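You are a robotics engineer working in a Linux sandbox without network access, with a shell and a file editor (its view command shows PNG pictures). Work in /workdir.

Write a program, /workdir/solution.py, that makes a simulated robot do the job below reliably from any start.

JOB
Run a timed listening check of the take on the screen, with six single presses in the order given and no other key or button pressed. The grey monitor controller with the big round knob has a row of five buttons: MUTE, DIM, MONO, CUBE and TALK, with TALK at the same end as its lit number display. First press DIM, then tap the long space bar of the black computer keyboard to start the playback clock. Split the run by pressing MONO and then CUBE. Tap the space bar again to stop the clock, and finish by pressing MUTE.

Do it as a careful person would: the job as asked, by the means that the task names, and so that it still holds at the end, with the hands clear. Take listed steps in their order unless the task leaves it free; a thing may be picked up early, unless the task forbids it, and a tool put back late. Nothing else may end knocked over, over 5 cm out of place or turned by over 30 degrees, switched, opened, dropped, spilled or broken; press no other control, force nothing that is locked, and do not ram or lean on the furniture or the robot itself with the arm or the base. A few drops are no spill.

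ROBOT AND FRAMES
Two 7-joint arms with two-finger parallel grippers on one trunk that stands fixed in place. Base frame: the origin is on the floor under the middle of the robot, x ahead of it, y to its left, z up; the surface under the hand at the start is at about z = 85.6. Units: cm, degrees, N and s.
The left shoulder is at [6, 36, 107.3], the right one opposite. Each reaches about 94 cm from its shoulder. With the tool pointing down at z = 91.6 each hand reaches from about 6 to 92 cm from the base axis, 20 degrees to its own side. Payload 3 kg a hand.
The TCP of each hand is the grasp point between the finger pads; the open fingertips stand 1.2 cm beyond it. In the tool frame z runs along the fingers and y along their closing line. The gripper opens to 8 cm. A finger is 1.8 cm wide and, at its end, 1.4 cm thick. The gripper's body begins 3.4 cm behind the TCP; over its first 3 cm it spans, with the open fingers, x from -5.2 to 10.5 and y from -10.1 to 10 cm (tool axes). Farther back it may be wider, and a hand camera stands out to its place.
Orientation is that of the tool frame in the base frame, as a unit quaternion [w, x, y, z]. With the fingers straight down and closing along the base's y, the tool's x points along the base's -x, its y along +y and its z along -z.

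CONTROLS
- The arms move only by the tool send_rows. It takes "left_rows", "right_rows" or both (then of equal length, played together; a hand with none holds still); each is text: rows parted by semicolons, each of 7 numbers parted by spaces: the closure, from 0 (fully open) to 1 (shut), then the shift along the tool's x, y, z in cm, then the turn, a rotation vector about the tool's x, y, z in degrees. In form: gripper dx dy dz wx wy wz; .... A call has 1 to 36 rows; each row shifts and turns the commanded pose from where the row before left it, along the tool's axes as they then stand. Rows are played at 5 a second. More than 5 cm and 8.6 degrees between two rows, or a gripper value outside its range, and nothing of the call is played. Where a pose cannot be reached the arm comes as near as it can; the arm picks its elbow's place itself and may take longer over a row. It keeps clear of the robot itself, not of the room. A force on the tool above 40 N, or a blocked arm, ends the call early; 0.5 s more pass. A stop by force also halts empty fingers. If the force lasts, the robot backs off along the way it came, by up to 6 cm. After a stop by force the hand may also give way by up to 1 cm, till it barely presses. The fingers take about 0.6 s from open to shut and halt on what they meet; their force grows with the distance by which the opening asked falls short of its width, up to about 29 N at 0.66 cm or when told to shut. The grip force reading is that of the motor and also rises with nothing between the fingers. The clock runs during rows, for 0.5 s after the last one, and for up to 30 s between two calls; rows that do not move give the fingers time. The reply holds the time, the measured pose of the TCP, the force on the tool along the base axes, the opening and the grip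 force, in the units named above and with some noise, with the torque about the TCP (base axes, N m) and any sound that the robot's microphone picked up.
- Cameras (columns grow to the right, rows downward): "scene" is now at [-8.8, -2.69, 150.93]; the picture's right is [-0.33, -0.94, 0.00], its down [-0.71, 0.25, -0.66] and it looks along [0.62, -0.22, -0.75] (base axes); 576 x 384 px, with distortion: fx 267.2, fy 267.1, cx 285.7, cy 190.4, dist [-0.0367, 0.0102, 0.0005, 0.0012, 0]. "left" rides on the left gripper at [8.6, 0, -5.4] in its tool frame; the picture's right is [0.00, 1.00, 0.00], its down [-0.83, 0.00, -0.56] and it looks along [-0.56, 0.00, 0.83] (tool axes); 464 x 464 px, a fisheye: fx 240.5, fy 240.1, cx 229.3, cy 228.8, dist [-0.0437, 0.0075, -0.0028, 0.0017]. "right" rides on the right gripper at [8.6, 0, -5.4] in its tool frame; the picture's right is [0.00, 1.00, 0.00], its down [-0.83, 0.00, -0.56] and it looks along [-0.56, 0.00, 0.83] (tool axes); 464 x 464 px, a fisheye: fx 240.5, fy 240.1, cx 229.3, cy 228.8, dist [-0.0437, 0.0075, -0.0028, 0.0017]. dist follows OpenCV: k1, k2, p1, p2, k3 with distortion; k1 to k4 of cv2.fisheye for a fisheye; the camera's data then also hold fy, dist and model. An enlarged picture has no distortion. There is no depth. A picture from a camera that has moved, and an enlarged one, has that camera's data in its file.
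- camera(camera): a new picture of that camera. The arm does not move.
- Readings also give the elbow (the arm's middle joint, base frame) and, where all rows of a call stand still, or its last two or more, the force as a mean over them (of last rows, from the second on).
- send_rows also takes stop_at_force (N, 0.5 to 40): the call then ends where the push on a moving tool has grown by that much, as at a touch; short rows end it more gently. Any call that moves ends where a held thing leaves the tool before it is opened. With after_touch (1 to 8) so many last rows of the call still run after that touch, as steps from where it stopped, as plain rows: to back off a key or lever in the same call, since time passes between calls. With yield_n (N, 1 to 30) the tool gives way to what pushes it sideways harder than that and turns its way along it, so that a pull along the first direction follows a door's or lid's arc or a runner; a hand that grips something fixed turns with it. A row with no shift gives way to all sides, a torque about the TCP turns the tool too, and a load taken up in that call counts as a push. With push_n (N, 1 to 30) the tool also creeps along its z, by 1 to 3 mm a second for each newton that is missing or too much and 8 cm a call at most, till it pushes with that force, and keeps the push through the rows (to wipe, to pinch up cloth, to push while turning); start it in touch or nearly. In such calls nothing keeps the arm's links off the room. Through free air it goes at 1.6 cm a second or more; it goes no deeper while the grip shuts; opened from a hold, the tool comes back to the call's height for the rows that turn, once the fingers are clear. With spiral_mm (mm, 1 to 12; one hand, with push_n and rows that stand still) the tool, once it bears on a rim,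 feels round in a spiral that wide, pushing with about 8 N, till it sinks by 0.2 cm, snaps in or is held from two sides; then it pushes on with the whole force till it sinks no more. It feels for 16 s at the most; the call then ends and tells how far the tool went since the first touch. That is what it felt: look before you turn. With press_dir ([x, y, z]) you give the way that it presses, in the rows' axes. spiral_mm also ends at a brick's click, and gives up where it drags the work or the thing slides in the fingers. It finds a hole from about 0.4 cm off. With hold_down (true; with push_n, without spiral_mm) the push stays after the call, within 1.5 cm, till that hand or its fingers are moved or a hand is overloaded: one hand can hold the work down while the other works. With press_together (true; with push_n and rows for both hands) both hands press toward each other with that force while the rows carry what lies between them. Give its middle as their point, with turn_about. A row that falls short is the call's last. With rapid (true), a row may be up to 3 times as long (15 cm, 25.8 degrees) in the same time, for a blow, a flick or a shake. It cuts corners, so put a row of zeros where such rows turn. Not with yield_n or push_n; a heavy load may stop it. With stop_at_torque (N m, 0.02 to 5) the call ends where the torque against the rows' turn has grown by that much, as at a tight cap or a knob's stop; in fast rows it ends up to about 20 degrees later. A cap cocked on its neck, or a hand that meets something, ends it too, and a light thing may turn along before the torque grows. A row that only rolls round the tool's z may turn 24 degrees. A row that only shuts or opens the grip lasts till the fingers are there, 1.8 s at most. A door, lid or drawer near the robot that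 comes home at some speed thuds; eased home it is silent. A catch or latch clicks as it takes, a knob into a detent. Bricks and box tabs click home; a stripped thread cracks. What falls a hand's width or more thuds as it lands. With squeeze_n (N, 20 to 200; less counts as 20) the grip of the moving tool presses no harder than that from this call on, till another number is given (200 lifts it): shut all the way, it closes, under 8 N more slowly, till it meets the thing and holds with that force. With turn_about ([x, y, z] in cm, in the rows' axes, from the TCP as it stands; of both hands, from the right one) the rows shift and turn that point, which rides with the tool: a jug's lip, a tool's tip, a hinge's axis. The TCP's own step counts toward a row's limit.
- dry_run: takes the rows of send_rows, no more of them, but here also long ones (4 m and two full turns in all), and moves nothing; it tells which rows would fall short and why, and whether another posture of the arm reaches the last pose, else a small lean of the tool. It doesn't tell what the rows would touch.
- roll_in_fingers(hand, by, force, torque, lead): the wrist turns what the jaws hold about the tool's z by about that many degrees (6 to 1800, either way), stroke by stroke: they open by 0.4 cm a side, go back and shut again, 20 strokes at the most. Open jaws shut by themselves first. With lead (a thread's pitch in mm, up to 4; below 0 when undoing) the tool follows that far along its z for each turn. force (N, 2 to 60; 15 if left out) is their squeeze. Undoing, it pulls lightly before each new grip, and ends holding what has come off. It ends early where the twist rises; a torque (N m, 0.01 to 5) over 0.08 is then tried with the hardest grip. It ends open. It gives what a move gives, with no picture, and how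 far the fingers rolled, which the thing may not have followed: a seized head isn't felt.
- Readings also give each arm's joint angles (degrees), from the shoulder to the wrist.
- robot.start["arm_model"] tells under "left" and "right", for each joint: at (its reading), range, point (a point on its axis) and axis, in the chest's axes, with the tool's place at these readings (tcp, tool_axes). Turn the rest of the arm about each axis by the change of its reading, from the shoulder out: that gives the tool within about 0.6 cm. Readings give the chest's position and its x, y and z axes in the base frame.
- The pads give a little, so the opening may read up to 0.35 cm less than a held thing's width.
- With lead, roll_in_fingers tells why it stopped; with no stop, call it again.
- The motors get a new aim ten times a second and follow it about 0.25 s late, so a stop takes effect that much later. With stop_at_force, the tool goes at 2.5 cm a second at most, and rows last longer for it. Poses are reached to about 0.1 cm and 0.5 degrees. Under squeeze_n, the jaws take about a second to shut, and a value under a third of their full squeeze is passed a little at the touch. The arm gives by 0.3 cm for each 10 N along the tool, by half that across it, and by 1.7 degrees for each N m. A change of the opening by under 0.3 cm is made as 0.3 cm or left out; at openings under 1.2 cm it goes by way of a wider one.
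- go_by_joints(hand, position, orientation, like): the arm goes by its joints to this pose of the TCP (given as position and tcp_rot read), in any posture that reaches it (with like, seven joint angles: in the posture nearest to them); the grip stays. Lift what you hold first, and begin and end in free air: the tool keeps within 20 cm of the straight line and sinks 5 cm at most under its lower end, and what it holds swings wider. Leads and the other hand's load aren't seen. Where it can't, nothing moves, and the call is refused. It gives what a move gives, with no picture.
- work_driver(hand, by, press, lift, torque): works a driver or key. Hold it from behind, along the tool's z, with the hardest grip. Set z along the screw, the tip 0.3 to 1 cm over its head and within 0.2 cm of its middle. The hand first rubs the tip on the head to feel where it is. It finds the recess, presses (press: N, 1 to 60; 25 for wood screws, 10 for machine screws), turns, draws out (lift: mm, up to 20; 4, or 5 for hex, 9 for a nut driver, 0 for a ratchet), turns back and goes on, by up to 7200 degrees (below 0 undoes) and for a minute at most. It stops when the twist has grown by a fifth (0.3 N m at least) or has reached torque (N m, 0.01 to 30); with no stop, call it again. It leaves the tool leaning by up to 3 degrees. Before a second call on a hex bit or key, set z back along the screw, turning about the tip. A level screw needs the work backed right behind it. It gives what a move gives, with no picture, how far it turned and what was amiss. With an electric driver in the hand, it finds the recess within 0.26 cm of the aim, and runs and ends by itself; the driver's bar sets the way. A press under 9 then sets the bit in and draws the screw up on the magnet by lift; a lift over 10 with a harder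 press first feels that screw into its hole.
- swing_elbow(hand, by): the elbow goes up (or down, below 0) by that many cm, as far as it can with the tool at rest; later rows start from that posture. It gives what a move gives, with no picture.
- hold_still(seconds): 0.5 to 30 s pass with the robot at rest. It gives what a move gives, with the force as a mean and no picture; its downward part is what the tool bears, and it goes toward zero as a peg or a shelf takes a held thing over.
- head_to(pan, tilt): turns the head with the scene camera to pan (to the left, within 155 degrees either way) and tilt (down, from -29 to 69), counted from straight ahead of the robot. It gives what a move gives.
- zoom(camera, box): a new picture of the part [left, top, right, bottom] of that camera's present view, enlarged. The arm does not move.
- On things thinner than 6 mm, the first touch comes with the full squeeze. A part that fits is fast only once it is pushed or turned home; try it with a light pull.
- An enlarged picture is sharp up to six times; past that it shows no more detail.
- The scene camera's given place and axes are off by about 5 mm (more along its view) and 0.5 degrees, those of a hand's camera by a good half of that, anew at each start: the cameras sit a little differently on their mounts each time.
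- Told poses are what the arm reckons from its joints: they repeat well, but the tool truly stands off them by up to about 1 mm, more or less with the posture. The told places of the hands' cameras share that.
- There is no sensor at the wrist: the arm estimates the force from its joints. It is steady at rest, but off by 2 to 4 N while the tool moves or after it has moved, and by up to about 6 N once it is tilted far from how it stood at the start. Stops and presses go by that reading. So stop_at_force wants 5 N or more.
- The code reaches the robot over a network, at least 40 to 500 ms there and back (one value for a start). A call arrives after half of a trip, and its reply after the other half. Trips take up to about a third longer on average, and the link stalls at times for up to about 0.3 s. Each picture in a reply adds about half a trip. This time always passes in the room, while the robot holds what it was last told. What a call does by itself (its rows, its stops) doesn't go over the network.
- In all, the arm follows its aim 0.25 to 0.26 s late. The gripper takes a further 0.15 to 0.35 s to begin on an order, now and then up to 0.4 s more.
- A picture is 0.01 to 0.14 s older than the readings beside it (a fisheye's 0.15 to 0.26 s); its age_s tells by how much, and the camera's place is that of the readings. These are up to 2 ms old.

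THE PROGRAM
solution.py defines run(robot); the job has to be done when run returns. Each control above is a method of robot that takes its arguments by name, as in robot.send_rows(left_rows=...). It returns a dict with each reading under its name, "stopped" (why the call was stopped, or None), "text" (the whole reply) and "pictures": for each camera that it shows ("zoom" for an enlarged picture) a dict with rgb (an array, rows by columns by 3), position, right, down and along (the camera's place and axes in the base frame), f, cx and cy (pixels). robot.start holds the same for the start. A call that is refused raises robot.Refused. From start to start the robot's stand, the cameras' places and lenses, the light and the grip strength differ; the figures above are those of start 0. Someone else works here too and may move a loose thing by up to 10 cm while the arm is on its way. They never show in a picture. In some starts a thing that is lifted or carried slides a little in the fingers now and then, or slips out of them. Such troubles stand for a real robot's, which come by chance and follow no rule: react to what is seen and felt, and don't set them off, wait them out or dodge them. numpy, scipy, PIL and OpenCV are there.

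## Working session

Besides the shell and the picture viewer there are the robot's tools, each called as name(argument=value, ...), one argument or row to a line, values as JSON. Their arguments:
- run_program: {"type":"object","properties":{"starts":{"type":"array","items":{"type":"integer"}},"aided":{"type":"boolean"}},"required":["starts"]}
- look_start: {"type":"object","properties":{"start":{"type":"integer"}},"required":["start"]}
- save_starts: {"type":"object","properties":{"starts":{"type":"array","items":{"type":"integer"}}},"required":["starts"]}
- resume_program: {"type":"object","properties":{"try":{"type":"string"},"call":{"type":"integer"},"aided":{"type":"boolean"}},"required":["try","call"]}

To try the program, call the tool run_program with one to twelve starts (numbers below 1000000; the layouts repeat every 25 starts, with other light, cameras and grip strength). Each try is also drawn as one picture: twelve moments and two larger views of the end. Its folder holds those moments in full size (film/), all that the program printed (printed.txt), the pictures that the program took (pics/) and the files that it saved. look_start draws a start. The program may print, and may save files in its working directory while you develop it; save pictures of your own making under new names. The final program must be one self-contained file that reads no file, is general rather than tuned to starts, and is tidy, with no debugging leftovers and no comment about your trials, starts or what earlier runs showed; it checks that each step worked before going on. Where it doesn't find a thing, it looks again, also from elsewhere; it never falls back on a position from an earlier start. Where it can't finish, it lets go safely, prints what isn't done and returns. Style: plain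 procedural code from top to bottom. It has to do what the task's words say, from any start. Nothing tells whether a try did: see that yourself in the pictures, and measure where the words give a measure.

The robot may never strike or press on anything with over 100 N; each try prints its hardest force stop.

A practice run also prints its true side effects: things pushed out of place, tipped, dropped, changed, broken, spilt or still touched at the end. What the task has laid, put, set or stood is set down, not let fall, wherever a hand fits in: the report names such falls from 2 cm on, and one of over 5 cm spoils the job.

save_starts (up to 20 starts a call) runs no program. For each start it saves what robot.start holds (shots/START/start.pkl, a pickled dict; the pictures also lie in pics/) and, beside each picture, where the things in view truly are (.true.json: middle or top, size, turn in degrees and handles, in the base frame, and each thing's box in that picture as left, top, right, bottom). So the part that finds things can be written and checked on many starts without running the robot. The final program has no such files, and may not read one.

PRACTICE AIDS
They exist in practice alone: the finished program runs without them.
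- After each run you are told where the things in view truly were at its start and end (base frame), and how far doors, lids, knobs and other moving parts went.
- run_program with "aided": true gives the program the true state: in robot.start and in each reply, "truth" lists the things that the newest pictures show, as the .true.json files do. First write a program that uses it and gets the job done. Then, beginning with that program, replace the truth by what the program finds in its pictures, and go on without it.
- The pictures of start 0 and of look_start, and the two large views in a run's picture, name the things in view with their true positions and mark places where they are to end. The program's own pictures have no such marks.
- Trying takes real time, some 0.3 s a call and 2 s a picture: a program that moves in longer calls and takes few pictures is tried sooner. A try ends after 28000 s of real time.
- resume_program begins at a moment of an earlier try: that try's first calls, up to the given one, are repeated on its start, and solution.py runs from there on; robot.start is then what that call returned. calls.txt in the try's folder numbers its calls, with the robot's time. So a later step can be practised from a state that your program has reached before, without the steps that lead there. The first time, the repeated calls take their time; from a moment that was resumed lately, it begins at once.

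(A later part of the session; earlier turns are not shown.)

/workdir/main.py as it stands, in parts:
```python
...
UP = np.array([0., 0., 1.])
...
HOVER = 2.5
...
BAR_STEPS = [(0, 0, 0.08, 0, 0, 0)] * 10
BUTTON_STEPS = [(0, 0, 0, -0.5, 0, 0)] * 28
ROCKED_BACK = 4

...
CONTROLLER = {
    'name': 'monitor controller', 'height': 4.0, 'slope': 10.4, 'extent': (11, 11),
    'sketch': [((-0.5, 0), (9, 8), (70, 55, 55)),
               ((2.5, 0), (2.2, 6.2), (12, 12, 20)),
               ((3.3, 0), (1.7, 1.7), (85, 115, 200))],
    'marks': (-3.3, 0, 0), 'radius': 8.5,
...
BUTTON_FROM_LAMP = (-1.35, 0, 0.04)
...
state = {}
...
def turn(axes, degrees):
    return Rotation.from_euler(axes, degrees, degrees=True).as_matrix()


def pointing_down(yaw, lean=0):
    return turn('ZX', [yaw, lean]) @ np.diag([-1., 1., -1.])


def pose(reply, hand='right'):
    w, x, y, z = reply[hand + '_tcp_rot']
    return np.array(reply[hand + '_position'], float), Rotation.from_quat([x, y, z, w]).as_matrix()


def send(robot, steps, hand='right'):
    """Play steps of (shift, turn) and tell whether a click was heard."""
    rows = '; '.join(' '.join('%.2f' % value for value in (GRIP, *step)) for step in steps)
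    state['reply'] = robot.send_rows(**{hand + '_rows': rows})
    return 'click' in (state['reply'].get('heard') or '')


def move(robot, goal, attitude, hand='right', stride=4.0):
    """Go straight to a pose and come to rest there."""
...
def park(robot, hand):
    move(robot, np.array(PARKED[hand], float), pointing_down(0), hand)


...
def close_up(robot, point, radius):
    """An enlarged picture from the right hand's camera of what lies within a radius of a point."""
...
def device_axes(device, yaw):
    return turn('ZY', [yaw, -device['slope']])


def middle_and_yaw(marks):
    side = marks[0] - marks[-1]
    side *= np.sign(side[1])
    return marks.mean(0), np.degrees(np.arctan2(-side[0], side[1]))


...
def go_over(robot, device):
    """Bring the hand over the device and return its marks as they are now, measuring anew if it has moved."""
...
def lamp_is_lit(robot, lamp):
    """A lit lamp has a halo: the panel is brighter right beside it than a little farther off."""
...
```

```bash
cd /workdir && grep -rhoE '\{[^{}]*"(main volume knob|monitor controller)"[^{}]*\}' shots/*/pics/*.true.json start0/pics/*.json 2>/dev/null | sort | uniq | head -4; python - <<'EOF'
import json,glob
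seen=set()
for f in glob.glob('/workdir/shots/*/pics/*.true.json'):
    d=json.load(open(f))
    d=d if isinstance(d,list) else d.get('things',d)
    for t in d:
        if t['name'] in('main volume knob','monitor controller') and t['name'] not in seen: print(f,t); seen.add(t['name'])
EOF
```

```text
{"name": "main volume knob", "centre": [47.8, 9.3, 91.2], "handles": [[47.8, 9.3, 91.5]], "moves": "turns", "axis": [0.18, 0.0, -0.98], "pivot": [48.0, 9.3, 90.4], "now": -68.0, "shut_open": [-135.0, 135.0], "box": [224, 140, 240, 155]}
{"name": "main volume knob", "centre": [47.8, 9.3, 91.2], "handles": [[47.8, 9.3, 91.5]], "moves": "turns", "axis": [0.18, 0.0, -0.98], "pivot": [48.0, 9.3, 90.4], "now": -68.0, "shut_open": [-135.0, 135.0], "box": [413, 125, 444, 166]}
{"name": "main volume knob", "centre": [47.8, 9.3, 91.2], "handles": [[47.8, 9.3, 91.5]], "moves": "turns", "axis": [0.18, 0.0, -0.98], "pivot": [48.0, 9.3, 90.4], "now": -68.0, "shut_open": [-135.0, 135.0], "box": [73, 151, 112, 193]}
{"name": "main volume knob", "centre": [47.9, 9.3, 91.2], "handles": [[47.8, 9.3, 91.5]], "moves": "turns", "axis": [0.18, 0.0, -0.98], "pivot": [48.0, 9.3, 90.4], "now": -68.0, "shut_open": [-135.0, 135.0], "box": [175, 218, 191, 232]}
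/workdir/shots/15/pics/000_scene.true.json {'name': 'main volume knob', 'centre': [47.8, 9.3, 91.2], 'handles': [[47.8, 9.3, 91.5]], 'moves': 'turns', 'axis': [0.18, 0.0, -0.98], 'pivot': [48.0, 9.3, 90.4], 'now': -68.0, 'shut_open': [-135.0, 135.0], 'box': [224, 140, 240, 155]}
```

```bash
cd /workdir && sed -i 's/^ROCKED_BACK = 4/ROCKED_BACK = 5/; s/-0.5, 0, 0)\] \* 28/-0.5, 0, 0)] * 27/' main.py && cat main.py dev_rep.py > solution.py && python -c "import solution"
```

```text
(no output)
```

run_program(
  starts=[3,4,5],
  aided=true,
)

```text
start 3: the program ran to its end; ended at 2386 s after 2626 calls; force stops 0; side effects: none; picture: runs/024_start3/film.png
truly, at the start (base frame, cm): dim button middle [36.7, 6.3, 89.4], slid to -0.0 (shut 0.0, open 0.2); Space key middle [53.7, -24.0, 87.3], slid to -0.0 (shut 0.0, open 0.3); mono button middle [36.7, 3.9, 89.4], slid to -0.0 (shut 0.0, open 0.2); cube button middle [36.7, 1.5, 89.4], slid to -0.0 (shut 0.0, open 0.2); mute button middle [36.7, 8.7, 89.4], slid to -0.0 (shut 0.0, open 0.2); power sequencer rack button middle [75.2, 24.8, 108.8], slid to -0.0 (shut 0.0, open 0.2); power sequencer desk button middle [75.2, 26.9, 108.8], slid to -0.0 (shut 0.0, open 0.2); power sequencer valve button middle [75.2, 22.7, 108.8], slid to -0.0 (shut 0.0, open 0.2); power sequencer main button middle [75.2, 29.0, 108.8], slid to -0.0 (shut 0.0, open 0.2); audio interface pad button middle [75.2, 27.9, 105.7], slid to -0.0 (shut 0.0, open 0.2); power sequencer amp button middle [75.2, 20.6, 108.8], slid to -0.0 (shut 0.0, open 0.2); audio interface tone button middle [75.2, 29.6, 105.7], slid to -0.0 (shut 0.0, open 0.2); audio interface meter button middle [75.2, 27.9, 103.8], slid to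 -0.0 (shut 0.0, open 0.2); audio interface link button middle [75.2, 29.6, 103.8], slid to -0.0 (shut 0.0, open 0.2); audio interface gain knob middle [74.5, 32.4, 105.0], turned to 0.0 degrees (shut -135.0, open 135.0); upper preamp trim knob middle [74.5, 29.0, 100.3], turned to 0.0 degrees (shut -135.0, open 135.0)
truly, at the end (base frame, cm): dim button middle [36.7, 6.3, 89.4], slid to -0.0 (shut 0.0, open 0.2); Space key middle [53.7, -24.0, 87.3], slid to -0.0 (shut 0.0, open 0.3); mono button middle [36.7, 3.9, 89.4], slid to -0.0 (shut 0.0, open 0.2); cube button middle [36.7, 1.5, 89.4], slid to -0.0 (shut 0.0, open 0.2); mute button middle [36.7, 8.7, 89.4], slid to -0.0 (shut 0.0, open 0.2); main volume knob middle [42.8, 4.3, 91.2], turned to -68.0 degrees (shut -135.0, open 135.0); talk button middle [36.7, -0.9, 89.4], slid to -0.0 (shut 0.0, open 0.2); monitor controller middle [42.1, 3.9, 88.5], turned -90.0 degrees; pick tin middle [42.5, 19.5, 86.7], turned -90.0 degrees; guitar pick middle [39.0, 46.7, 85.7], turned 10.0 degrees; front valve middle [60.5, 44.3, 94.7], turned -90.0 degrees; spare valve middle [51.3, 32.7, 91.7], turned -86.0 degrees; valve stand middle [51.5, 30.0, 87.0], turned -86.0 degrees; Ctrl key middle [53.4, -12.3, 87.3], slid to -0.0 (shut 0.0, open 0.3); valve amplifier middle [65.0, 47.1, 92.1], turned -90.0 degrees; Fn key middle [53.4, -14.6, 87.3], slid to -0.0 (shut 0.0, open 0.3)
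truly, parts that move: dim button slides from 0 (shut) to 2 (open) mm: -0 at the start, -0 to 1.1 on the way, -0 at the end; Space key slides from 0 (shut) to 3 (open) mm: -0 at the start, -0 to -0 on the way, -0 at the end; mono button slides from 0 (shut) to 2 (open) mm: -0 at the start, -0 to 1.1 on the way, -0 at the end; cube button slides from 0 (shut) to 2 (open) mm: -0 at the start, -0 to 1.3 on the way, -0 at the end; mute button slides from 0 (shut) to 2 (open) mm: -0 at the start, -0 to 1.1 on the way, -0 at the end; power sequencer rack button slides from 0 (shut) to 2 (open) mm: -0 at the start, -0 to -0 on the way, -0 at the end; power sequencer desk button slides from 0 (shut) to 2 (open) mm: -0 at the start, -0 to -0 on the way, -0 at the end; power sequencer valve button slides from 0 (shut) to 2 (open) mm: -0 at the start, -0 to -0 on the way, -0 at the end
DIM 50 steps 9 15 depth at click [5, 1, 2, 0, 2, 1, 1, 19, 12, 2, 4, 1] early [([0, 2], True, False), ([0, 0], True, False), ([0, 4], True, False), ([0, 0], True, False), ([0, 5], True, False), ([0, 4, 2, 4], True, False), ([0, 0], True, False), ([0, 0], True, False), ([0, 6], True, False), ([0, 0], True, False), ([0, 2], True, False), ([0, 1], True, False)] ODD []
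MONO 50 steps 9 14 depth at click [4, 0, 4, 1, 0, 2, 7, 19, 3, 6, 2, 2] early [([0, 6], True, False), ([0, 0], True, False), ([0, 6], True, False), ([0, 2], True, False), ([0, 2], True, False), ([0, 2], True, False), ([0, 6], True, False), ([0, 6], True, False), ([0, 2], True, False), ([0, 0], True, False), ([0, 1, 5], True, False), ([0, 3], True, False), ([0, 0], True, False), ([0, 1, 5], True, False), ([0, 6], True, False), ([0, 0], True, False), ([0, 6], True, False), ([0, 6], True, False)] ODD []
CUBE 50 steps 8 15 depth at click [1, 2, 2, 4, 2, 2, 0, 8, 18, 5, 1, 2, 1, 2] early [([0, 2], True, False), ([0, 2], True, False), ([0, 1], True, False), ([0, 3], True, False), ([0, 1], True, False), ([0, 5], True, False), ([0, 0], True, False), ([0, 2, 2, 5], True, False), ([0, 4], True, False), ([0, 3], True, False), ([0, 3], True, False), ([0, 3], True, False), ([0, 4], True, False)] ODD []
MUTE 50 steps 8 16 depth at click [2, 0, 2, 0, 1, 2, 3, 15, 15, 2, 4, 4] early [([0, 2], True, False), ([0, 2], True, False), ([0, 5], True, False), ([0, 6], True, False), ([0, 5, 3, 4], True, False), ([0, 0], True, False), ([0, 0], True, False), ([0, 6], True, False), ([0, 5], True, False), ([0, 6], True, False)] ODD []

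start 4: the program ran to its end; ended at 2093 s after 2333 calls; force stops 0; side effects: none; picture: runs/024_start4/film.png
truly, at the start (base frame, cm): dim button middle [41.7, 11.3, 89.4], slid to -0.0 (shut 0.0, open 0.2); Space key middle [58.7, -19.0, 87.3], slid to -0.0 (shut 0.0, open 0.3); mono button middle [41.7, 8.9, 89.4], slid to -0.0 (shut 0.0, open 0.2); cube button middle [41.7, 6.5, 89.4], slid to -0.0 (shut 0.0, open 0.2); mute button middle [41.7, 13.7, 89.4], slid to -0.0 (shut 0.0, open 0.2); spare valve middle [56.3, 37.7, 91.7], turned -86.0 degrees; valve stand middle [56.5, 35.0, 87.0], turned -86.0 degrees; power sequencer desk button middle [80.2, 31.9, 108.8], slid to -0.0 (shut 0.0, open 0.2); power sequencer rack button middle [80.2, 29.8, 108.8], slid to -0.0 (shut 0.0, open 0.2); power sequencer main button middle [80.2, 34.0, 108.8], slid to -0.0 (shut 0.0, open 0.2); power sequencer valve button middle [80.2, 27.7, 108.8], slid to -0.0 (shut 0.0, open 0.2); audio interface pad button middle [80.2, 32.9, 105.7], slid to -0.0 (shut 0.0, open 0.2); power sequencer amp button middle [80.2, 25.6, 108.8], slid to -0.0 (shut 0.0, open 0.2); audio interface tone button middle [80.2, 34.6, 105.7], slid to -0.0 (shut 0.0, open 0.2); audio interface gain knob middle [79.5, 37.4, 105.0], turned to 0.0 degrees (shut -135.0, open 135.0); audio interface meter button middle [80.2, 32.9, 103.8], slid to -0.0 (shut 0.0, open 0.2)
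truly, at the end (base frame, cm): dim button middle [41.7, 11.3, 89.4], slid to -0.0 (shut 0.0, open 0.2); Space key middle [58.7, -19.0, 87.3], slid to -0.0 (shut 0.0, open 0.3); mono button middle [41.7, 8.9, 89.4], slid to -0.0 (shut 0.0, open 0.2); cube button middle [41.7, 6.5, 89.4], slid to -0.0 (shut 0.0, open 0.2); mute button middle [41.7, 13.7, 89.4], slid to -0.0 (shut 0.0, open 0.2); main volume knob middle [47.8, 9.3, 91.2], turned to -68.0 degrees (shut -135.0, open 135.0); talk button middle [41.7, 4.1, 89.4], slid to -0.0 (shut 0.0, open 0.2); monitor controller middle [47.1, 8.9, 88.5], turned -90.0 degrees; pick tin middle [47.5, 24.5, 86.7], turned -90.0 degrees; guitar pick middle [44.0, 51.7, 85.7], turned 10.0 degrees; spare valve middle [56.3, 37.7, 91.7], turned -86.0 degrees; front valve middle [65.5, 49.3, 94.7], turned -90.0 degrees; valve stand middle [56.5, 35.0, 87.0], turned -86.0 degrees; Ctrl key middle [58.4, -7.3, 87.3], slid to -0.0 (shut 0.0, open 0.3); Fn key middle [58.4, -9.6, 87.3], slid to -0.0 (shut 0.0, open 0.3); Shift key middle [60.3, -8.1, 87.3], slid to -0.0 (shut 0.0, open 0.3)
truly, parts that move: dim button slides from 0 (shut) to 2 (open) mm: -0 at the start, -0 to 1.3 on the way, -0 at the end; Space key slides from 0 (shut) to 3 (open) mm: -0 at the start, -0 to -0 on the way, -0 at the end; mono button slides from 0 (shut) to 2 (open) mm: -0 at the start, -0 to 1.3 on the way, -0 at the end; cube button slides from 0 (shut) to 2 (open) mm: -0 at the start, -0 to 1.2 on the way, -0 at the end; mute button slides from 0 (shut) to 2 (open) mm: -0 at the start, -0 to 1.1 on the way, -0 at the end; power sequencer desk button slides from 0 (shut) to 2 (open) mm: -0 at the start, -0 to -0 on the way, -0 at the end;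 power sequencer rack button slides from 0 (shut) to 2 (open) mm: -0 at the start, -0 to -0 on the way, -0 at the end; power sequencer main button slides from 0 (shut) to 2 (open) mm: -0 at the start, -0 to -0 on the way, -0 at the end
], True, False), ([0, 4, 3, 3], True, False), ([0, 6], True, False), ([0, 5], True, False), ([0, 6], True, False), ([0, 6], True, False), ([0, 5], True, False), ([0, 6], True, False), ([0, 6], True, False), ([0, 6], True, False), ([0, 6], True, False), ([0, 1, 5, 2, 5], True, False), ([0, 6], True, False), ([0, 5], True, False), ([0, 6], True, False)] ODD [[([0, 7], True, False), ([0, 6], True, False), ([0, 7], True, False), ([0, 1, 5, 2, 5], True, False), ([0, 5, 13], True, False)]]
MONO 50 steps 7 16 depth at click [1, 0, 0, 0, 0, 3, 6, 19, 8, 5, 4, 1, 2, 1] early [([0, 6], True, False), ([0, 0], True, False), ([0, 6], True, False), ([0, 6], True, False), ([0, 5], True, False), ([0, 5], True, False), ([0, 6], True, False), ([0, 6], True, False), ([0, 5], True, False), ([0, 6], True, False)] ODD [[([0, 6, 3, 2, 9], True, False), ([0, 6], True, False), ([0, 7], True, False), ([0, 7], True, False), ([0, 6, 3, 2, 13], True, False)]]
CUBE 50 steps 8 17 depth at click [1, 2, 0, 0, 0, 2, 11, 13, 6, 7, 5, 2, 1] early [([0, 6], True, False), ([0, 6], True, False), ([0, 6], True, False), ([0, 5], True, False), ([0, 6], True, False), ([0, 5], True, False), ([0, 6], True, False), ([0, 1], True, False), ([0, 6], True, False), ([0, 6], True, False), ([0, 1], True, False), ([0, 6], True, False), ([0, 6], True, False), ([0, 0], True, False), ([0, 6], True, False), ([0, 6], True, False)] ODD [[([0, 10], True, False), ([0, 6], True, False), ([0, 11], True, False), ([0, 1, 0, 10], True, False), ([0, 7], True, False)]]
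MUTE 50 steps 8 16 depth at click [1, 3, 1, 0, 0, 3, 7, 17, 7, 5, 4, 2] early [([0, 6], True, False), ([0, 6], True, False), ([0, 0], True, False), ([0, 1], True, False), ([0, 5], True, False), ([0, 5], True, False), ([0, 6], True, False), ([0, 1], True, False), ([0, 5], True, False), ([0, 2, 1], True, False), ([0, 6], True, False), ([0, 6], True, False), ([0, 2], True, False), ([0, 6], True, False), ([0, 6], True, False)] ODD [[([0, 1, 7, 4, 11], True, False), ([0, 1, 1, 8], True, False), ([0, 1], True, False), ([0, 6, 7, 5, 8], True, False), ([0, 7], True, False)], [([0, 6], True, False), ([0, 7], True, False), ([0, 8], True, False), ([0, 10], True, False), ([0, 1], True, False)], [([0, 1, 3, 9], True, False), ([0, 5, 0, 11], True, False), ([0, 5, 2, 7], True, False), ([0, 5], True, False), ([0, 3, 7], True, False)], [([0, 2, 1], True, False), ([0, 6, 7, 3, 10], True, False), ([0, 7], True, False), ([0, 4, 2, 3, 5, 9], True, False), ([0, 7], True, False)]]

start 5: the program ran to its end; ended at 2321 s after 2395 calls; force stops 0; side effects: none; picture: runs/024_start5/film.png
truly, at the start (base frame, cm): dim button middle [36.7, 11.3, 89.4], slid to -0.0 (shut 0.0, open 0.2); Space key middle [53.7, -19.0, 87.3], slid to -0.0 (shut 0.0, open 0.3); mono button middle [36.7, 8.9, 89.4], slid to -0.0 (shut 0.0, open 0.2); cube button middle [36.7, 6.5, 89.4], slid to -0.0 (shut 0.0, open 0.2); mute button middle [36.7, 13.7, 89.4], slid to -0.0 (shut 0.0, open 0.2); upper equaliser low knob middle [74.5, -22.7, 109.4], turned to 0.0 degrees (shut -135.0, open 135.0); upper equaliser mid knob middle [74.5, -26.7, 109.4], turned to 0.0 degrees (shut -135.0, open 135.0); upper equaliser gain knob middle [74.5, -18.7, 109.5], turned to -68.0 degrees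 (shut -135.0, open 135.0); lower equaliser low knob middle [74.5, -22.7, 105.1], turned to 68.0 degrees (shut -135.0, open 135.0); lower equaliser mid knob middle [74.5, -26.7, 105.1], turned to 0.0 degrees (shut -135.0, open 135.0); lower equaliser gain knob middle [74.5, -18.7, 105.1], turned to 0.0 degrees (shut -135.0, open 135.0); upper equaliser high knob middle [74.5, -30.7, 109.4], turned to 0.0 degrees (shut -135.0, open 135.0); lower equaliser high knob middle [74.5, -30.7, 105.2], turned to -68.0 degrees (shut -135.0, open 135.0); upper equaliser phase button middle [75.2, -15.2, 108.8], slid to -0.0 (shut 0.0, open 0.2); compressor link button middle [75.2, -23.8, 100.6], slid to -0.0 (shut 0.0, open 0.2); left compressor output knob middle [74.5, -19.8, 100.6], turned to 40.0 degrees (shut -135.0, open 135.0)
truly, at the end (base frame, cm): dim button middle [36.7, 11.3, 89.4], slid to -0.0 (shut 0.0, open 0.2); Space key middle [53.7, -19.0, 87.3], slid to -0.0 (shut 0.0, open 0.3); mono button middle [36.7, 8.9, 89.4], slid to -0.0 (shut 0.0, open 0.2); cube button middle [36.7, 6.5, 89.4], slid to -0.0 (shut 0.0, open 0.2); mute button middle [36.7, 13.7, 89.4], slid to -0.0 (shut 0.0, open 0.2); main volume knob middle [42.8, 9.3, 91.2], turned to -68.0 degrees (shut -135.0, open 135.0); talk button middle [36.7, 4.1, 89.4], slid to -0.0 (shut 0.0, open 0.2); monitor controller middle [42.1, 8.9, 88.5], turned -90.0 degrees; pick tin middle [42.5, 24.5, 86.7], turned -90.0 degrees; spare valve middle [51.3, 37.7, 91.7], turned -86.0 degrees; guitar pick middle [39.0, 51.7, 85.7], turned 10.0 degrees; front valve middle [60.5, 49.3, 94.7], turned -90.0 degrees; valve stand middle [51.5, 35.0, 87.0], turned -86.0 degrees; Ctrl key middle [53.4, -7.3,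 87.3], slid to -0.0 (shut 0.0, open 0.3); valve amplifier volume knob middle [62.5, 44.7, 88.4], turned to -135.0 degrees (shut -135.0, open 135.0); valve amplifier middle [65.0, 52.1, 92.1], turned -90.0 degrees
truly, parts that move: dim button slides from 0 (shut) to 2 (open) mm: -0 at the start, -0 to 1 on the way, -0 at the end; Space key slides from 0 (shut) to 3 (open) mm: -0 at the start, -0 to -0 on the way, -0 at the end; mono button slides from 0 (shut) to 2 (open) mm: -0 at the start, -0 to 1 on the way, -0 at the end; cube button slides from 0 (shut) to 2 (open) mm: -0 at the start, -0 to 1 on the way, -0 at the end; mute button slides from 0 (shut) to 2 (open) mm: -0 at the start, -0 to 1.2 on the way, -0 at the end; upper equaliser low knob turns from -135 (shut) to 135 (open) degrees: 0 at the start, 0 to 0 on the way, 0 at the end; upper equaliser mid knob turns from -135 (shut) to 135 (open) degrees: 0 at the start, 0 to 0 on the way, 0 at the end; upper equaliser gain knob turns from -135 (shut) to 135 (open) degrees: -68 at the start, -68 to -68 on the way, -68 at the end
DIM 50 steps 8 17 depth at click [0, 1, 1, 2, 1, 1, 17, 23, 2, 1, 1] early [([0, 1, 1, 0, 2], True, False), ([0, 6], True, False), ([0, 6], True, False), ([0, 6], True, False), ([0, 6], True, False), ([0, 6], True, False), ([0, 6], True, False), ([0, 6], True, False), ([0, 1], True, False), ([0, 6], True, False), ([0, 6], True, False), ([0, 5], True, False), ([0, 3], True, False), ([0, 6], True, False), ([0, 6], True, False), ([0, 6], True, False), ([0, 6], True, False), ([0, 6], True, False), ([0, 6], True, False), ([0, 3], True, False), ([0, 4], True, False), ([0, 6], True, False), ([0, 6], True, False)] ODD []
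MONO 50 steps 9 16 depth at click [5, 0, 1, 1, 1, 3, 7, 28, 1, 2, 1] early [([0, 6], True, False), ([0, 5], True, False), ([0, 6], True, False), ([0, 0], True, False), ([0, 6], True, False), ([0, 5], True, False), ([0, 6], True, False), ([0, 0], True, False), ([0, 2], True, False), ([0, 0], True, False), ([0, 4], True, False), ([0, 6], True, False), ([0, 6], True, False), ([0, 6], True, False), ([0, 0], True, False), ([0, 6, 3], True, False), ([0, 7, 5, 5], True, False), ([0, 0], True, False)] ODD [[([0, 6], True, False), ([0, 7, 6, 3, 10], True, False), ([0, 4, 3, 7], True, False), ([0, 8], True, False), ([0, 0], True, False)]]
CUBE 50 steps 11 16 depth at click [2, 1, 2, 0, 2, 1, 6, 23, 10, 2, 1] early [([0, 6], True, False), ([0, 6], True, False), ([0, 5], True, False), ([0, 0], True, False), ([0, 2], True, False), ([0, 4], True, False), ([0, 4], True, False), ([0, 1], True, False), ([0, 2], True, False), ([0, 7, 3, 6, 6], True, False), ([0, 5, 0, 0, 6, 3, 6], True, False), ([0, 6], True, False), ([0, 0], True, False), ([0, 6], True, False)] ODD [[([0, 7], True, False), ([0, 7], True, False), ([0, 8], True, False), ([0, 5, 0, 0, 6, 3, 6], True, False), ([0, 6], True, False)]]
MUTE 50 steps 9 16 depth at click [1, 1, 2, 0, 0, 5, 9, 22, 3, 3, 1, 1, 2] early [([0, 6], True, False), ([0, 5], True, False), ([0, 5], True, False), ([0, 6], True, False), ([0, 2], True, False), ([0, 6], True, False), ([0, 6], True, False), ([0, 6], True, False), ([0, 6], True, False), ([0, 1, 2], True, False), ([0, 1], True, False), ([0, 0], True, False), ([0, 6], True, False), ([0, 5], True, False), ([0, 1, 0, 6], True, False), ([0, 5], True, False), ([0, 6], True, False), ([0, 5], True, False)] ODD []
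```

```bash
cd /workdir && cp main.py main_tilt.py && cp main_v1.py main.py && cat > dev_probe.py <<'EOF'

import pickle
def run(robot):
    state.clear()
    state.update(reply=robot.start, mount_error=np.zeros(6))
    park(robot, 'left')
    rng = np.random.default_rng(1)
    data = []
    lamps = go_over(robot, CONTROLLER)
    lamp, yaw = lamps[1], middle_and_yaw(lamps)[1]
    top = lamp + turn('z', yaw) @ BUTTON_FROM_LAMP
    n = -device_axes(CONTROLLER, yaw)[:, 2]
    now = lambda: [t['now'] for t in state['reply']['truth'] if t['name'] == 'dim button'][0]
    w = state['reply']['right_grip_width'] / 2
    C = np.array([[x, -y, 1.2] for x in (-.9, .9) for y in (w, w + 1.4)])
    for label, a, b, shift in GEOMS:
        R0 = pointing_down(yaw + 90) @ turn('xy', [a, b])
        d = C @ (R0.T @ n)
        tip = C[d > d.max() - 0.03].mean(0)
        move(robot, top - R0 @ tip + 2 * UP, R0)
        close_up(robot, lamp, 2.5)
        for rep in range(REPS):
            R = R0 @ turn('x', rng.uniform(-.5, .5))
            off = rng.uniform(-1, 1, 3) * [.15, .15, .05] + shift
            move(robot, top + off - R @ tip + 0.25 * UP, R, stride=1.2)
            for k in range(6):
                for j in range(3):
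                    click = send(robot, [(0, 0, 0.1 if j == 0 else 0, 0, 0, 0)])
                    p, Q = pose(state['reply'])
                    data.append((label, rep, k, j, float((p + Q @ tip - top) @ n), now(), click, *off, state['reply']['right_wrist_force'][2]))
                    if j == 0 and now() == 0 and k < 1: break
                if now() > 0.14: break
            move(robot, top + off - R @ tip + 1.5 * UP, R)
    pickle.dump(data, open('probe.pkl', 'wb'))
    send(robot, [(0, 0, -3, 0, 0, 0)] * 5)
REPS = 16
GEOMS = [('edge 10', 0, 0, (0, 0, 0)), ('flat', 10.4, 0, (0, 0, 0)), ('edge 4', 6.4, 0, (0, 0, 0)), ('edge 17', -7, 0, (0, 0, 0)),
         ('corner 10/10', 0, 10, (0, 0, 0)), ('corner 10/25', 0, 25, (0, 0, 0)), ('side edge 15', 10.4, 15, (0, 0, 0)),
         ('face on button edge 10', 0, 0, (0.95, 0, 0.17)), ('inner edge 6', 16.4, 0, (0, 0, 0))]
EOF
cat main.py dev_probe.py > solution.py && python -c "import solution"
```

```text
(no output)
```

run_program(
  starts=[4],
  aided=true,
)

```text
start 4: the program ran to its end; ended at 2009 s after 2318 calls; force stops 0; side effects: none; picture: runs/025_start4/film.png
truly, at the start (base frame, cm): dim button middle [41.7, 11.3, 89.4], slid to -0.0 (shut 0.0, open 0.2); Space key middle [58.7, -19.0, 87.3], slid to -0.0 (shut 0.0, open 0.3); mono button middle [41.7, 8.9, 89.4], slid to -0.0 (shut 0.0, open 0.2); cube button middle [41.7, 6.5, 89.4], slid to -0.0 (shut 0.0, open 0.2); mute button middle [41.7, 13.7, 89.4], slid to -0.0 (shut 0.0, open 0.2); spare valve middle [56.3, 37.7, 91.7], turned -86.0 degrees; valve stand middle [56.5, 35.0, 87.0], turned -86.0 degrees; power sequencer desk button middle [80.2, 31.9, 108.8], slid to -0.0 (shut 0.0, open 0.2); power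 sequencer rack button middle [80.2, 29.8, 108.8], slid to -0.0 (shut 0.0, open 0.2); power sequencer main button middle [80.2, 34.0, 108.8], slid to -0.0 (shut 0.0, open 0.2); power sequencer valve button middle [80.2, 27.7, 108.8], slid to -0.0 (shut 0.0, open 0.2); audio interface pad button middle [80.2, 32.9, 105.7], slid to -0.0 (shut 0.0, open 0.2); power sequencer amp button middle [80.2, 25.6, 108.8], slid to -0.0 (shut 0.0, open 0.2); audio interface tone button middle [80.2, 34.6, 105.7], slid to -0.0 (shut 0.0, open 0.2); audio interface gain knob middle [79.5, 37.4, 105.0], turned to 0.0 degrees (shut -135.0, open 135.0); audio interface meter button middle [80.2, 32.9, 103.8], slid to -0.0 (shut 0.0, open 0.2)
truly, at the end (base frame, cm): dim button middle [41.7, 11.3, 89.4], slid to -0.0 (shut 0.0, open 0.2); Space key middle [58.7, -19.0, 87.3], slid to -0.0 (shut 0.0, open 0.3); mono button middle [41.7, 8.9, 89.4], slid to -0.0 (shut 0.0, open 0.2); cube button middle [41.7, 6.5, 89.4], slid to -0.0 (shut 0.0, open 0.2); mute button middle [41.7, 13.7, 89.4], slid to -0.0 (shut 0.0, open 0.2); talk button middle [41.7, 4.1, 89.4], slid to -0.0 (shut 0.0, open 0.2); main volume knob middle [47.9, 9.3, 91.2], turned to -68.0 degrees (shut -135.0, open 135.0); monitor controller middle [47.1, 8.9, 88.5], turned -90.0 degrees; pick tin middle [47.5, 24.5, 86.7], turned -90.0 degrees; guitar pick middle [44.0, 51.7, 85.7], turned 10.0 degrees; spare valve middle [56.3, 37.7, 91.7], turned -86.0 degrees; Ctrl key middle [58.4, -7.3, 87.3], slid to -0.0 (shut 0.0, open 0.3); front valve middle [65.5, 49.3, 94.7], turned -90.0 degrees; Fn key middle [58.4, -9.6, 87.3], slid to -0.0 (shut 0.0, open 0.3); Shift key middle [60.3, -8.1, 87.3], slid to -0.0 (shut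 0.0, open 0.3); valve stand middle [56.5, 35.0, 87.0], turned -86.0 degrees
truly, parts that move: dim button slides from 0 (shut) to 2 (open) mm: -0 at the start, -0 to 2 on the way, -0 at the end; Space key slides from 0 (shut) to 3 (open) mm: -0 at the start, -0 to -0 on the way, -0 at the end; mono button slides from 0 (shut) to 2 (open) mm: -0 at the start, -0 to -0 on the way, -0 at the end; cube button slides from 0 (shut) to 2 (open) mm: -0 at the start, -0 to -0 on the way, -0 at the end; mute button slides from 0 (shut) to 2 (open) mm: -0 at the start, -0 to -0 on the way, -0 at the end; power sequencer desk button slides from 0 (shut) to 2 (open) mm: -0 at the start, -0 to -0 on the way, -0 at the end; power sequencer rack button slides from 0 (shut) to 2 (open) mm: -0 at the start, -0 to -0 on the way, -0 at the end; power sequencer main button slides from 0 (shut) to 2 (open) mm: -0 at the start, -0 to -0 on the way, -0 at the end
```

```bash
cd /workdir && cat > plotprobe.py <<'EOF'
import pickle,sys,numpy as np
from PIL import Image, ImageDraw
D=[r for f in sys.argv[2:] for r in pickle.load(open(f,'rb'))]
labels=list(dict.fromkeys(r[0] for r in D))
W,H=420,260
cols=3
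M=Image.new('RGB',(W*cols,H*((len(labels)+cols-1)//cols)),'white'); dr=ImageDraw.Draw(M)
rng=np.random.default_rng(0)
for i,l in enumerate(labels):
    ox,oy=i%cols*W,i//cols*H
    R=[r for r in D if r[0]==l]
    X=lambda d:ox+20+(d+.25)*650
    Y=lambda v:oy+H-20-v*1000
    for v in(0,.05,.1,.15,.2): dr.line([ox+20,Y(v),ox+W-10,Y(v)],fill='#ddd'); dr.text((ox,Y(v)-5),'%d'%(v*100),fill='gray')
    for d in np.arange(-.2,.35,.1): dr.line([X(d),Y(0),X(d),Y(.2)],fill='#ddd'); dr.text((X(d),Y(0)+5),'%.1f'%d,fill='gray')
    for r in R:
        x,y=X(r[4]),Y(r[5]+rng.uniform(-.002,.002))
        dr.ellipse([x-2,y-2,x+2,y+2],fill='red' if r[6] else 'blue')
    dr.text((ox+30,oy+5),l+' clicks %d'%sum(r[6] for r in R),fill='black')
M.save(sys.argv[1])
EOF
python plotprobe.py dbg_probe.png runs/025_start4/probe.pkl
```

```text
(no output)
```

View /workdir/dbg_probe.png

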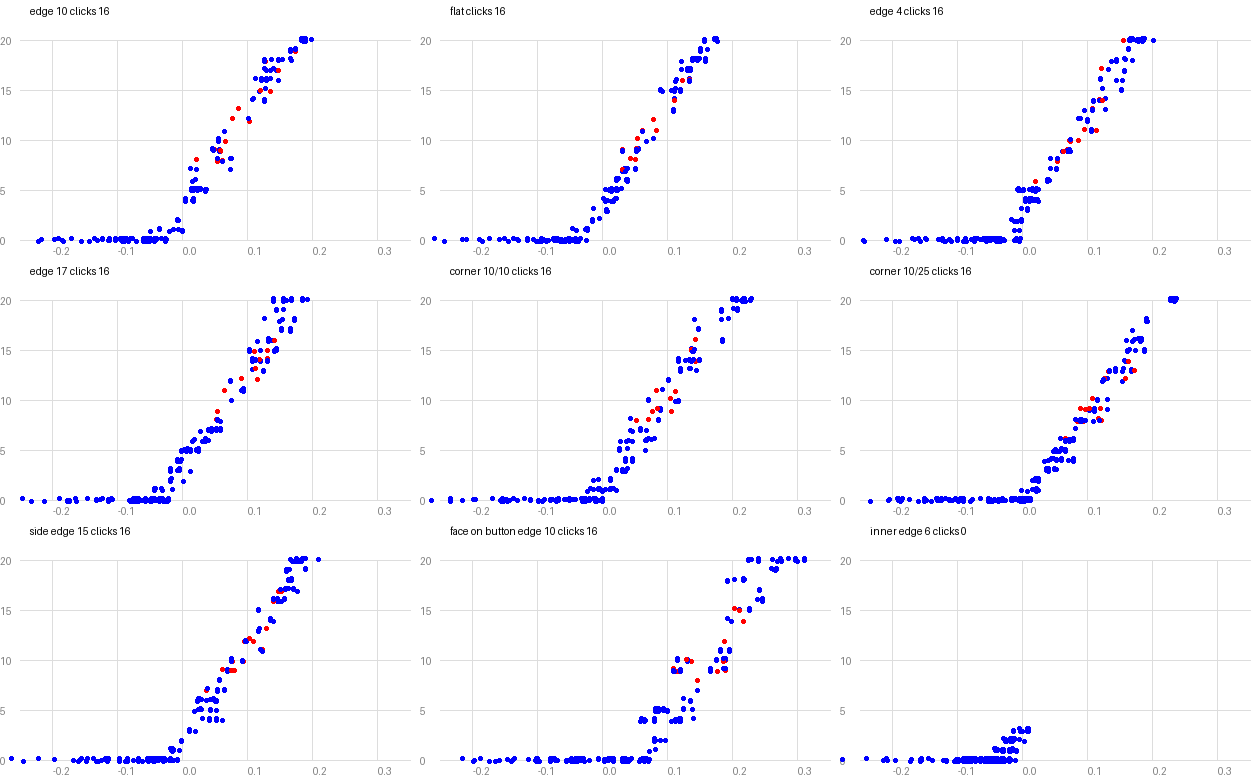

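```bash
cd /workdir && python - <<'EOF'
s=open('dev_probe.py').read()
a=s.index("            R = R0 @ turn('x', rng.uniform(-.5, .5))"); b=s.index("    pickle.dump")
s=s[:a]+"""            R = R0 @ turn('x', 2.5 + rng.uniform(-.5, .5))
            off = rng.uniform(-1, 1, 3) * [.15, .15, .05] + shift
            move(robot, top + off - R @ tip + 0.17 * UP, R, stride=1.2)
            for k in range(16):
                click = send(robot, [(0, 0, 0, -.5, 0, 0)])
                p, Q = pose(state['reply'])
                data.append((label, rep, k, 0, float((p + Q @ tip - top) @ n), now(), click, *off, state['reply']['right_wrist_force'][2]))
                if now() > 0.11: break
            move(robot, top + off - R @ tip + 1.5 * UP, R)
"""+s[b:]
s=s[:s.index('GEOMS = [')]+"""GEOMS = [('edge 10', 0, 0, (0, 0, 0)), ('edge 17', -6, 0, (0, 0, 0)), ('edge 4', 6.4, 0, (0, 0, 0)),
         ('corner 10/10', 0, 10, (0, 0, 0)), ('corner 10/25', 0, 25, (0, 0, 0)), ('side edge 15', 10.4, 15, (0, 0, 0))]
"""
open('dev_probe2.py','w').write(s)
EOF
cat main.py dev_probe2.py > solution.py && python -c "import solution"
```

```text
(no output)
```

run_program(
  starts=[4],
  aided=true,
)

```text
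start 4: the program ran to its end; ended at 1128 s after 1271 calls; force stops 0; side effects: none; picture: runs/026_start4/film.png
truly, at the start (base frame, cm): dim button middle [41.7, 11.3, 89.4], slid to -0.0 (shut 0.0, open 0.2); Space key middle [58.7, -19.0, 87.3], slid to -0.0 (shut 0.0, open 0.3); mono button middle [41.7, 8.9, 89.4], slid to -0.0 (shut 0.0, open 0.2); cube button middle [41.7, 6.5, 89.4], slid to -0.0 (shut 0.0, open 0.2); mute button middle [41.7, 13.7, 89.4], slid to -0.0 (shut 0.0, open 0.2); spare valve middle [56.3, 37.7, 91.7], turned -86.0 degrees; valve stand middle [56.5, 35.0, 87.0], turned -86.0 degrees; power sequencer desk button middle [80.2, 31.9, 108.8], slid to -0.0 (shut 0.0, open 0.2); power sequencer rack button middle [80.2, 29.8, 108.8], slid to -0.0 (shut 0.0, open 0.2); power sequencer main button middle [80.2, 34.0, 108.8], slid to -0.0 (shut 0.0, open 0.2); power sequencer valve button middle [80.2, 27.7, 108.8], slid to -0.0 (shut 0.0, open 0.2); audio interface pad button middle [80.2, 32.9, 105.7], slid to -0.0 (shut 0.0, open 0.2); power sequencer amp button middle [80.2, 25.6, 108.8], slid to -0.0 (shut 0.0, open 0.2); audio interface tone button middle [80.2, 34.6, 105.7], slid to -0.0 (shut 0.0, open 0.2); audio interface gain knob middle [79.5, 37.4, 105.0], turned to 0.0 degrees (shut -135.0, open 135.0); audio interface meter button middle [80.2, 32.9, 103.8], slid to -0.0 (shut 0.0, open 0.2)
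truly, at the end (base frame, cm): dim button middle [41.7, 11.3, 89.4], slid to -0.0 (shut 0.0, open 0.2); Space key middle [58.7, -19.0, 87.3], slid to -0.0 (shut 0.0, open 0.3); mono button middle [41.7, 8.9, 89.4], slid to -0.0 (shut 0.0, open 0.2); cube button middle [41.7, 6.5, 89.4], slid to -0.0 (shut 0.0, open 0.2); mute button middle [41.7, 13.7, 89.4], slid to -0.0 (shut 0.0, open 0.2); main volume knob middle [47.8, 9.3, 91.2], turned to -68.0 degrees (shut -135.0, open 135.0); talk button middle [41.7, 4.1, 89.4], slid to -0.0 (shut 0.0, open 0.2); monitor controller middle [47.1, 8.9, 88.5], turned -90.0 degrees; pick tin middle [47.5, 24.5, 86.7], turned -90.0 degrees; guitar pick middle [44.0, 51.7, 85.7], turned 10.0 degrees; spare valve middle [56.3, 37.7, 91.7], turned -86.0 degrees; valve stand middle [56.5, 35.0, 87.0], turned -86.0 degrees; front valve middle [65.5, 49.3, 94.7], turned -90.0 degrees; Ctrl key middle [58.4, -7.3, 87.3], slid to -0.0 (shut 0.0, open 0.3); Fn key middle [58.4, -9.6, 87.3], slid to -0.0 (shut 0.0, open 0.3); Shift key middle [60.3, -8.1, 87.3], slid to -0.0 (shut 0.0, open 0.3)
truly, parts that move: dim button slides from 0 (shut) to 2 (open) mm: -0 at the start, -0 to 1.8 on the way, -0 at the end; Space key slides from 0 (shut) to 3 (open) mm: -0 at the start, -0 to -0 on the way, -0 at the end; mono button slides from 0 (shut) to 2 (open) mm: -0 at the start, -0 to -0 on the way, -0 at the end; cube button slides from 0 (shut) to 2 (open) mm: -0 at the start, -0 to -0 on the way, -0 at the end; mute button slides from 0 (shut) to 2 (open) mm: -0 at the start, -0 to -0 on the way, -0 at the end; power sequencer desk button slides from 0 (shut) to 2 (open) mm: -0 at the start, -0 to -0 on the way, -0 at the end; power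 sequencer rack button slides from 0 (shut) to 2 (open) mm: -0 at the start, -0 to -0 on the way, -0 at the end; power sequencer main button slides from 0 (shut) to 2 (open) mm: -0 at the start, -0 to -0 on the way, -0 at the end
```

```bash
cd /workdir && python plotprobe.py dbg_probe.png runs/026_start4/probe.pkl && python - <<'EOF'
import pickle
D=pickle.load(open('/workdir/runs/026_start4/probe.pkl','rb'))
for rep in range(6):
    print(' '.join('%d:%d%s'%(round(100*r[4]),round(100*r[5]),'*'*r[6]) for r in D if r[0]=='edge 10' and r[1]==rep))
EOF
```

```text
-20:0 -16:0 -14:0 -12:0 -11:0 -10:0 -6:3* 2:10* -4:5 -3:10 -5:7 3:14
-11:0 -10:0 -9:0 -9:0 -10:0 -4:5 -5:3 2:11* 6:14
-12:0 -11:0 -11:0 -12:0 -12:0 -5:7* -8:5 -9:3 -1:10 2:14
-15:0 -14:0 -13:0 -7:3 -8:3 2:11* 7:15
-11:0 -9:0 -10:0 -10:0 -1:7* -6:3 2:11* 2:11 0:8 6:14
-19:0 -20:0 -19:0 -16:0 -12:0 -11:0 -11:0 -10:0 -5:5* -7:2 0:10* -2:7 -2:7 4:13
```

View /workdir/dbg_probe.png

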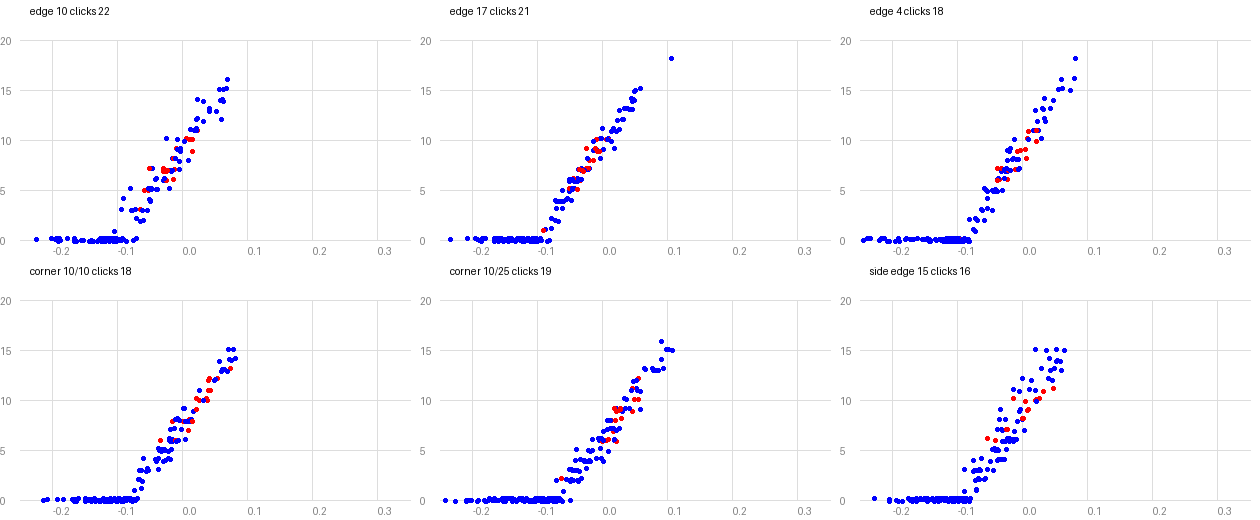

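```bash
cd /workdir && cat > dev_big.py <<'EOF'

import pickle
def run(robot):
    state.clear()
    state.update(reply=robot.start, mount_error=np.zeros(6))
    park(robot, 'left')
    rng = np.random.default_rng(int(robot.start['left_position'][0] * 100))
    data = []
    for name in ['DIM', 'MONO', 'CUBE', 'MUTE']:
        lamps = go_over(robot, CONTROLLER)
        lamp, yaw = lamps[state['buttons'].index(name)], middle_and_yaw(lamps)[1]
        top = lamp + turn('z', yaw) @ BUTTON_FROM_LAMP
        n = -device_axes(CONTROLLER, yaw)[:, 2]
        now = lambda: [t['now'] for t in state['reply']['truth'] if t['name'] == name.lower() + ' button'][0]
        w = state['reply']['right_grip_width'] / 2
        C = np.array([[x, -y, 1.2] for x in (-.9, .9) for y in (w, w + 1.4)])
        look = pointing_down(yaw + 90)
        def lit():
            move(robot, top - look @ (0, -w - 1.4, 1.2) + HOVER * UP, look)
            return lamp_is_lit(robot, lamp)
        was = lit()
        for label, a, b, size in GEOMS:
            R0 = pointing_down(yaw + 90) @ turn('xy', [a, b])
            d = C @ (R0.T @ n)
            tip = C[d > d.max() - 0.03].mean(0)
            zero = None
            for batch in range(BATCHES):
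                traces = []
                move(robot, top - R0 @ tip + 0.8 * UP, R0)
                for rep in range(7):
                    R = R0 @ turn('x', rng.uniform(-1, 1))
                    off = rng.uniform(-1, 1, 3) * [.12, .15, .05]
                    h = 0.3 if zero is None else 0.2 - zero + rng.uniform(0, size - 0.1)
                    tr = []
                    click = move(robot, top + off - R @ tip + h * UP, R, stride=0.6)
                    for k in range(9):
                        p, Q = pose(state['reply'])
                        tr.append((float((p + Q @ tip - top) @ n), now(), click))
                        if click: break
                        click = send(robot, [(*(-size * UP @ R), 0, 0, 0)])
                    if zero is None: zero = tr[-1][0] - tr[-1][1]
                    late = send(robot, [(*(1.25 * UP @ R), 0, 0, 0)])
                    traces.append((tr, late))
                on = lit()
                data.append((label, name, on != was, traces))
                was = on
        pickle.dump(data, open('big.pkl', 'wb'))
    send(robot, [(0, 0, -3, 0, 0, 0)] * 5)
    print({g[0]: sum(not d[2] for d in data if d[0] == g[0]) for g in GEOMS}, 'of', 28 * BATCHES)
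BATCHES = 8
GEOMS = [('edge 10', 0, 0, .1), ('edge 10 by 2', 0, 0, .2), ('flat', 10.4, 0, .1), ('edge 4', 6.4, 0, .1),
         ('corner 10/10', 0, 10, .1), ('side edge 10', 10.4, 10, .1)]
EOF
cat main.py dev_big.py > solution.py && python -c "import solution"
```

```text
(no output)
```

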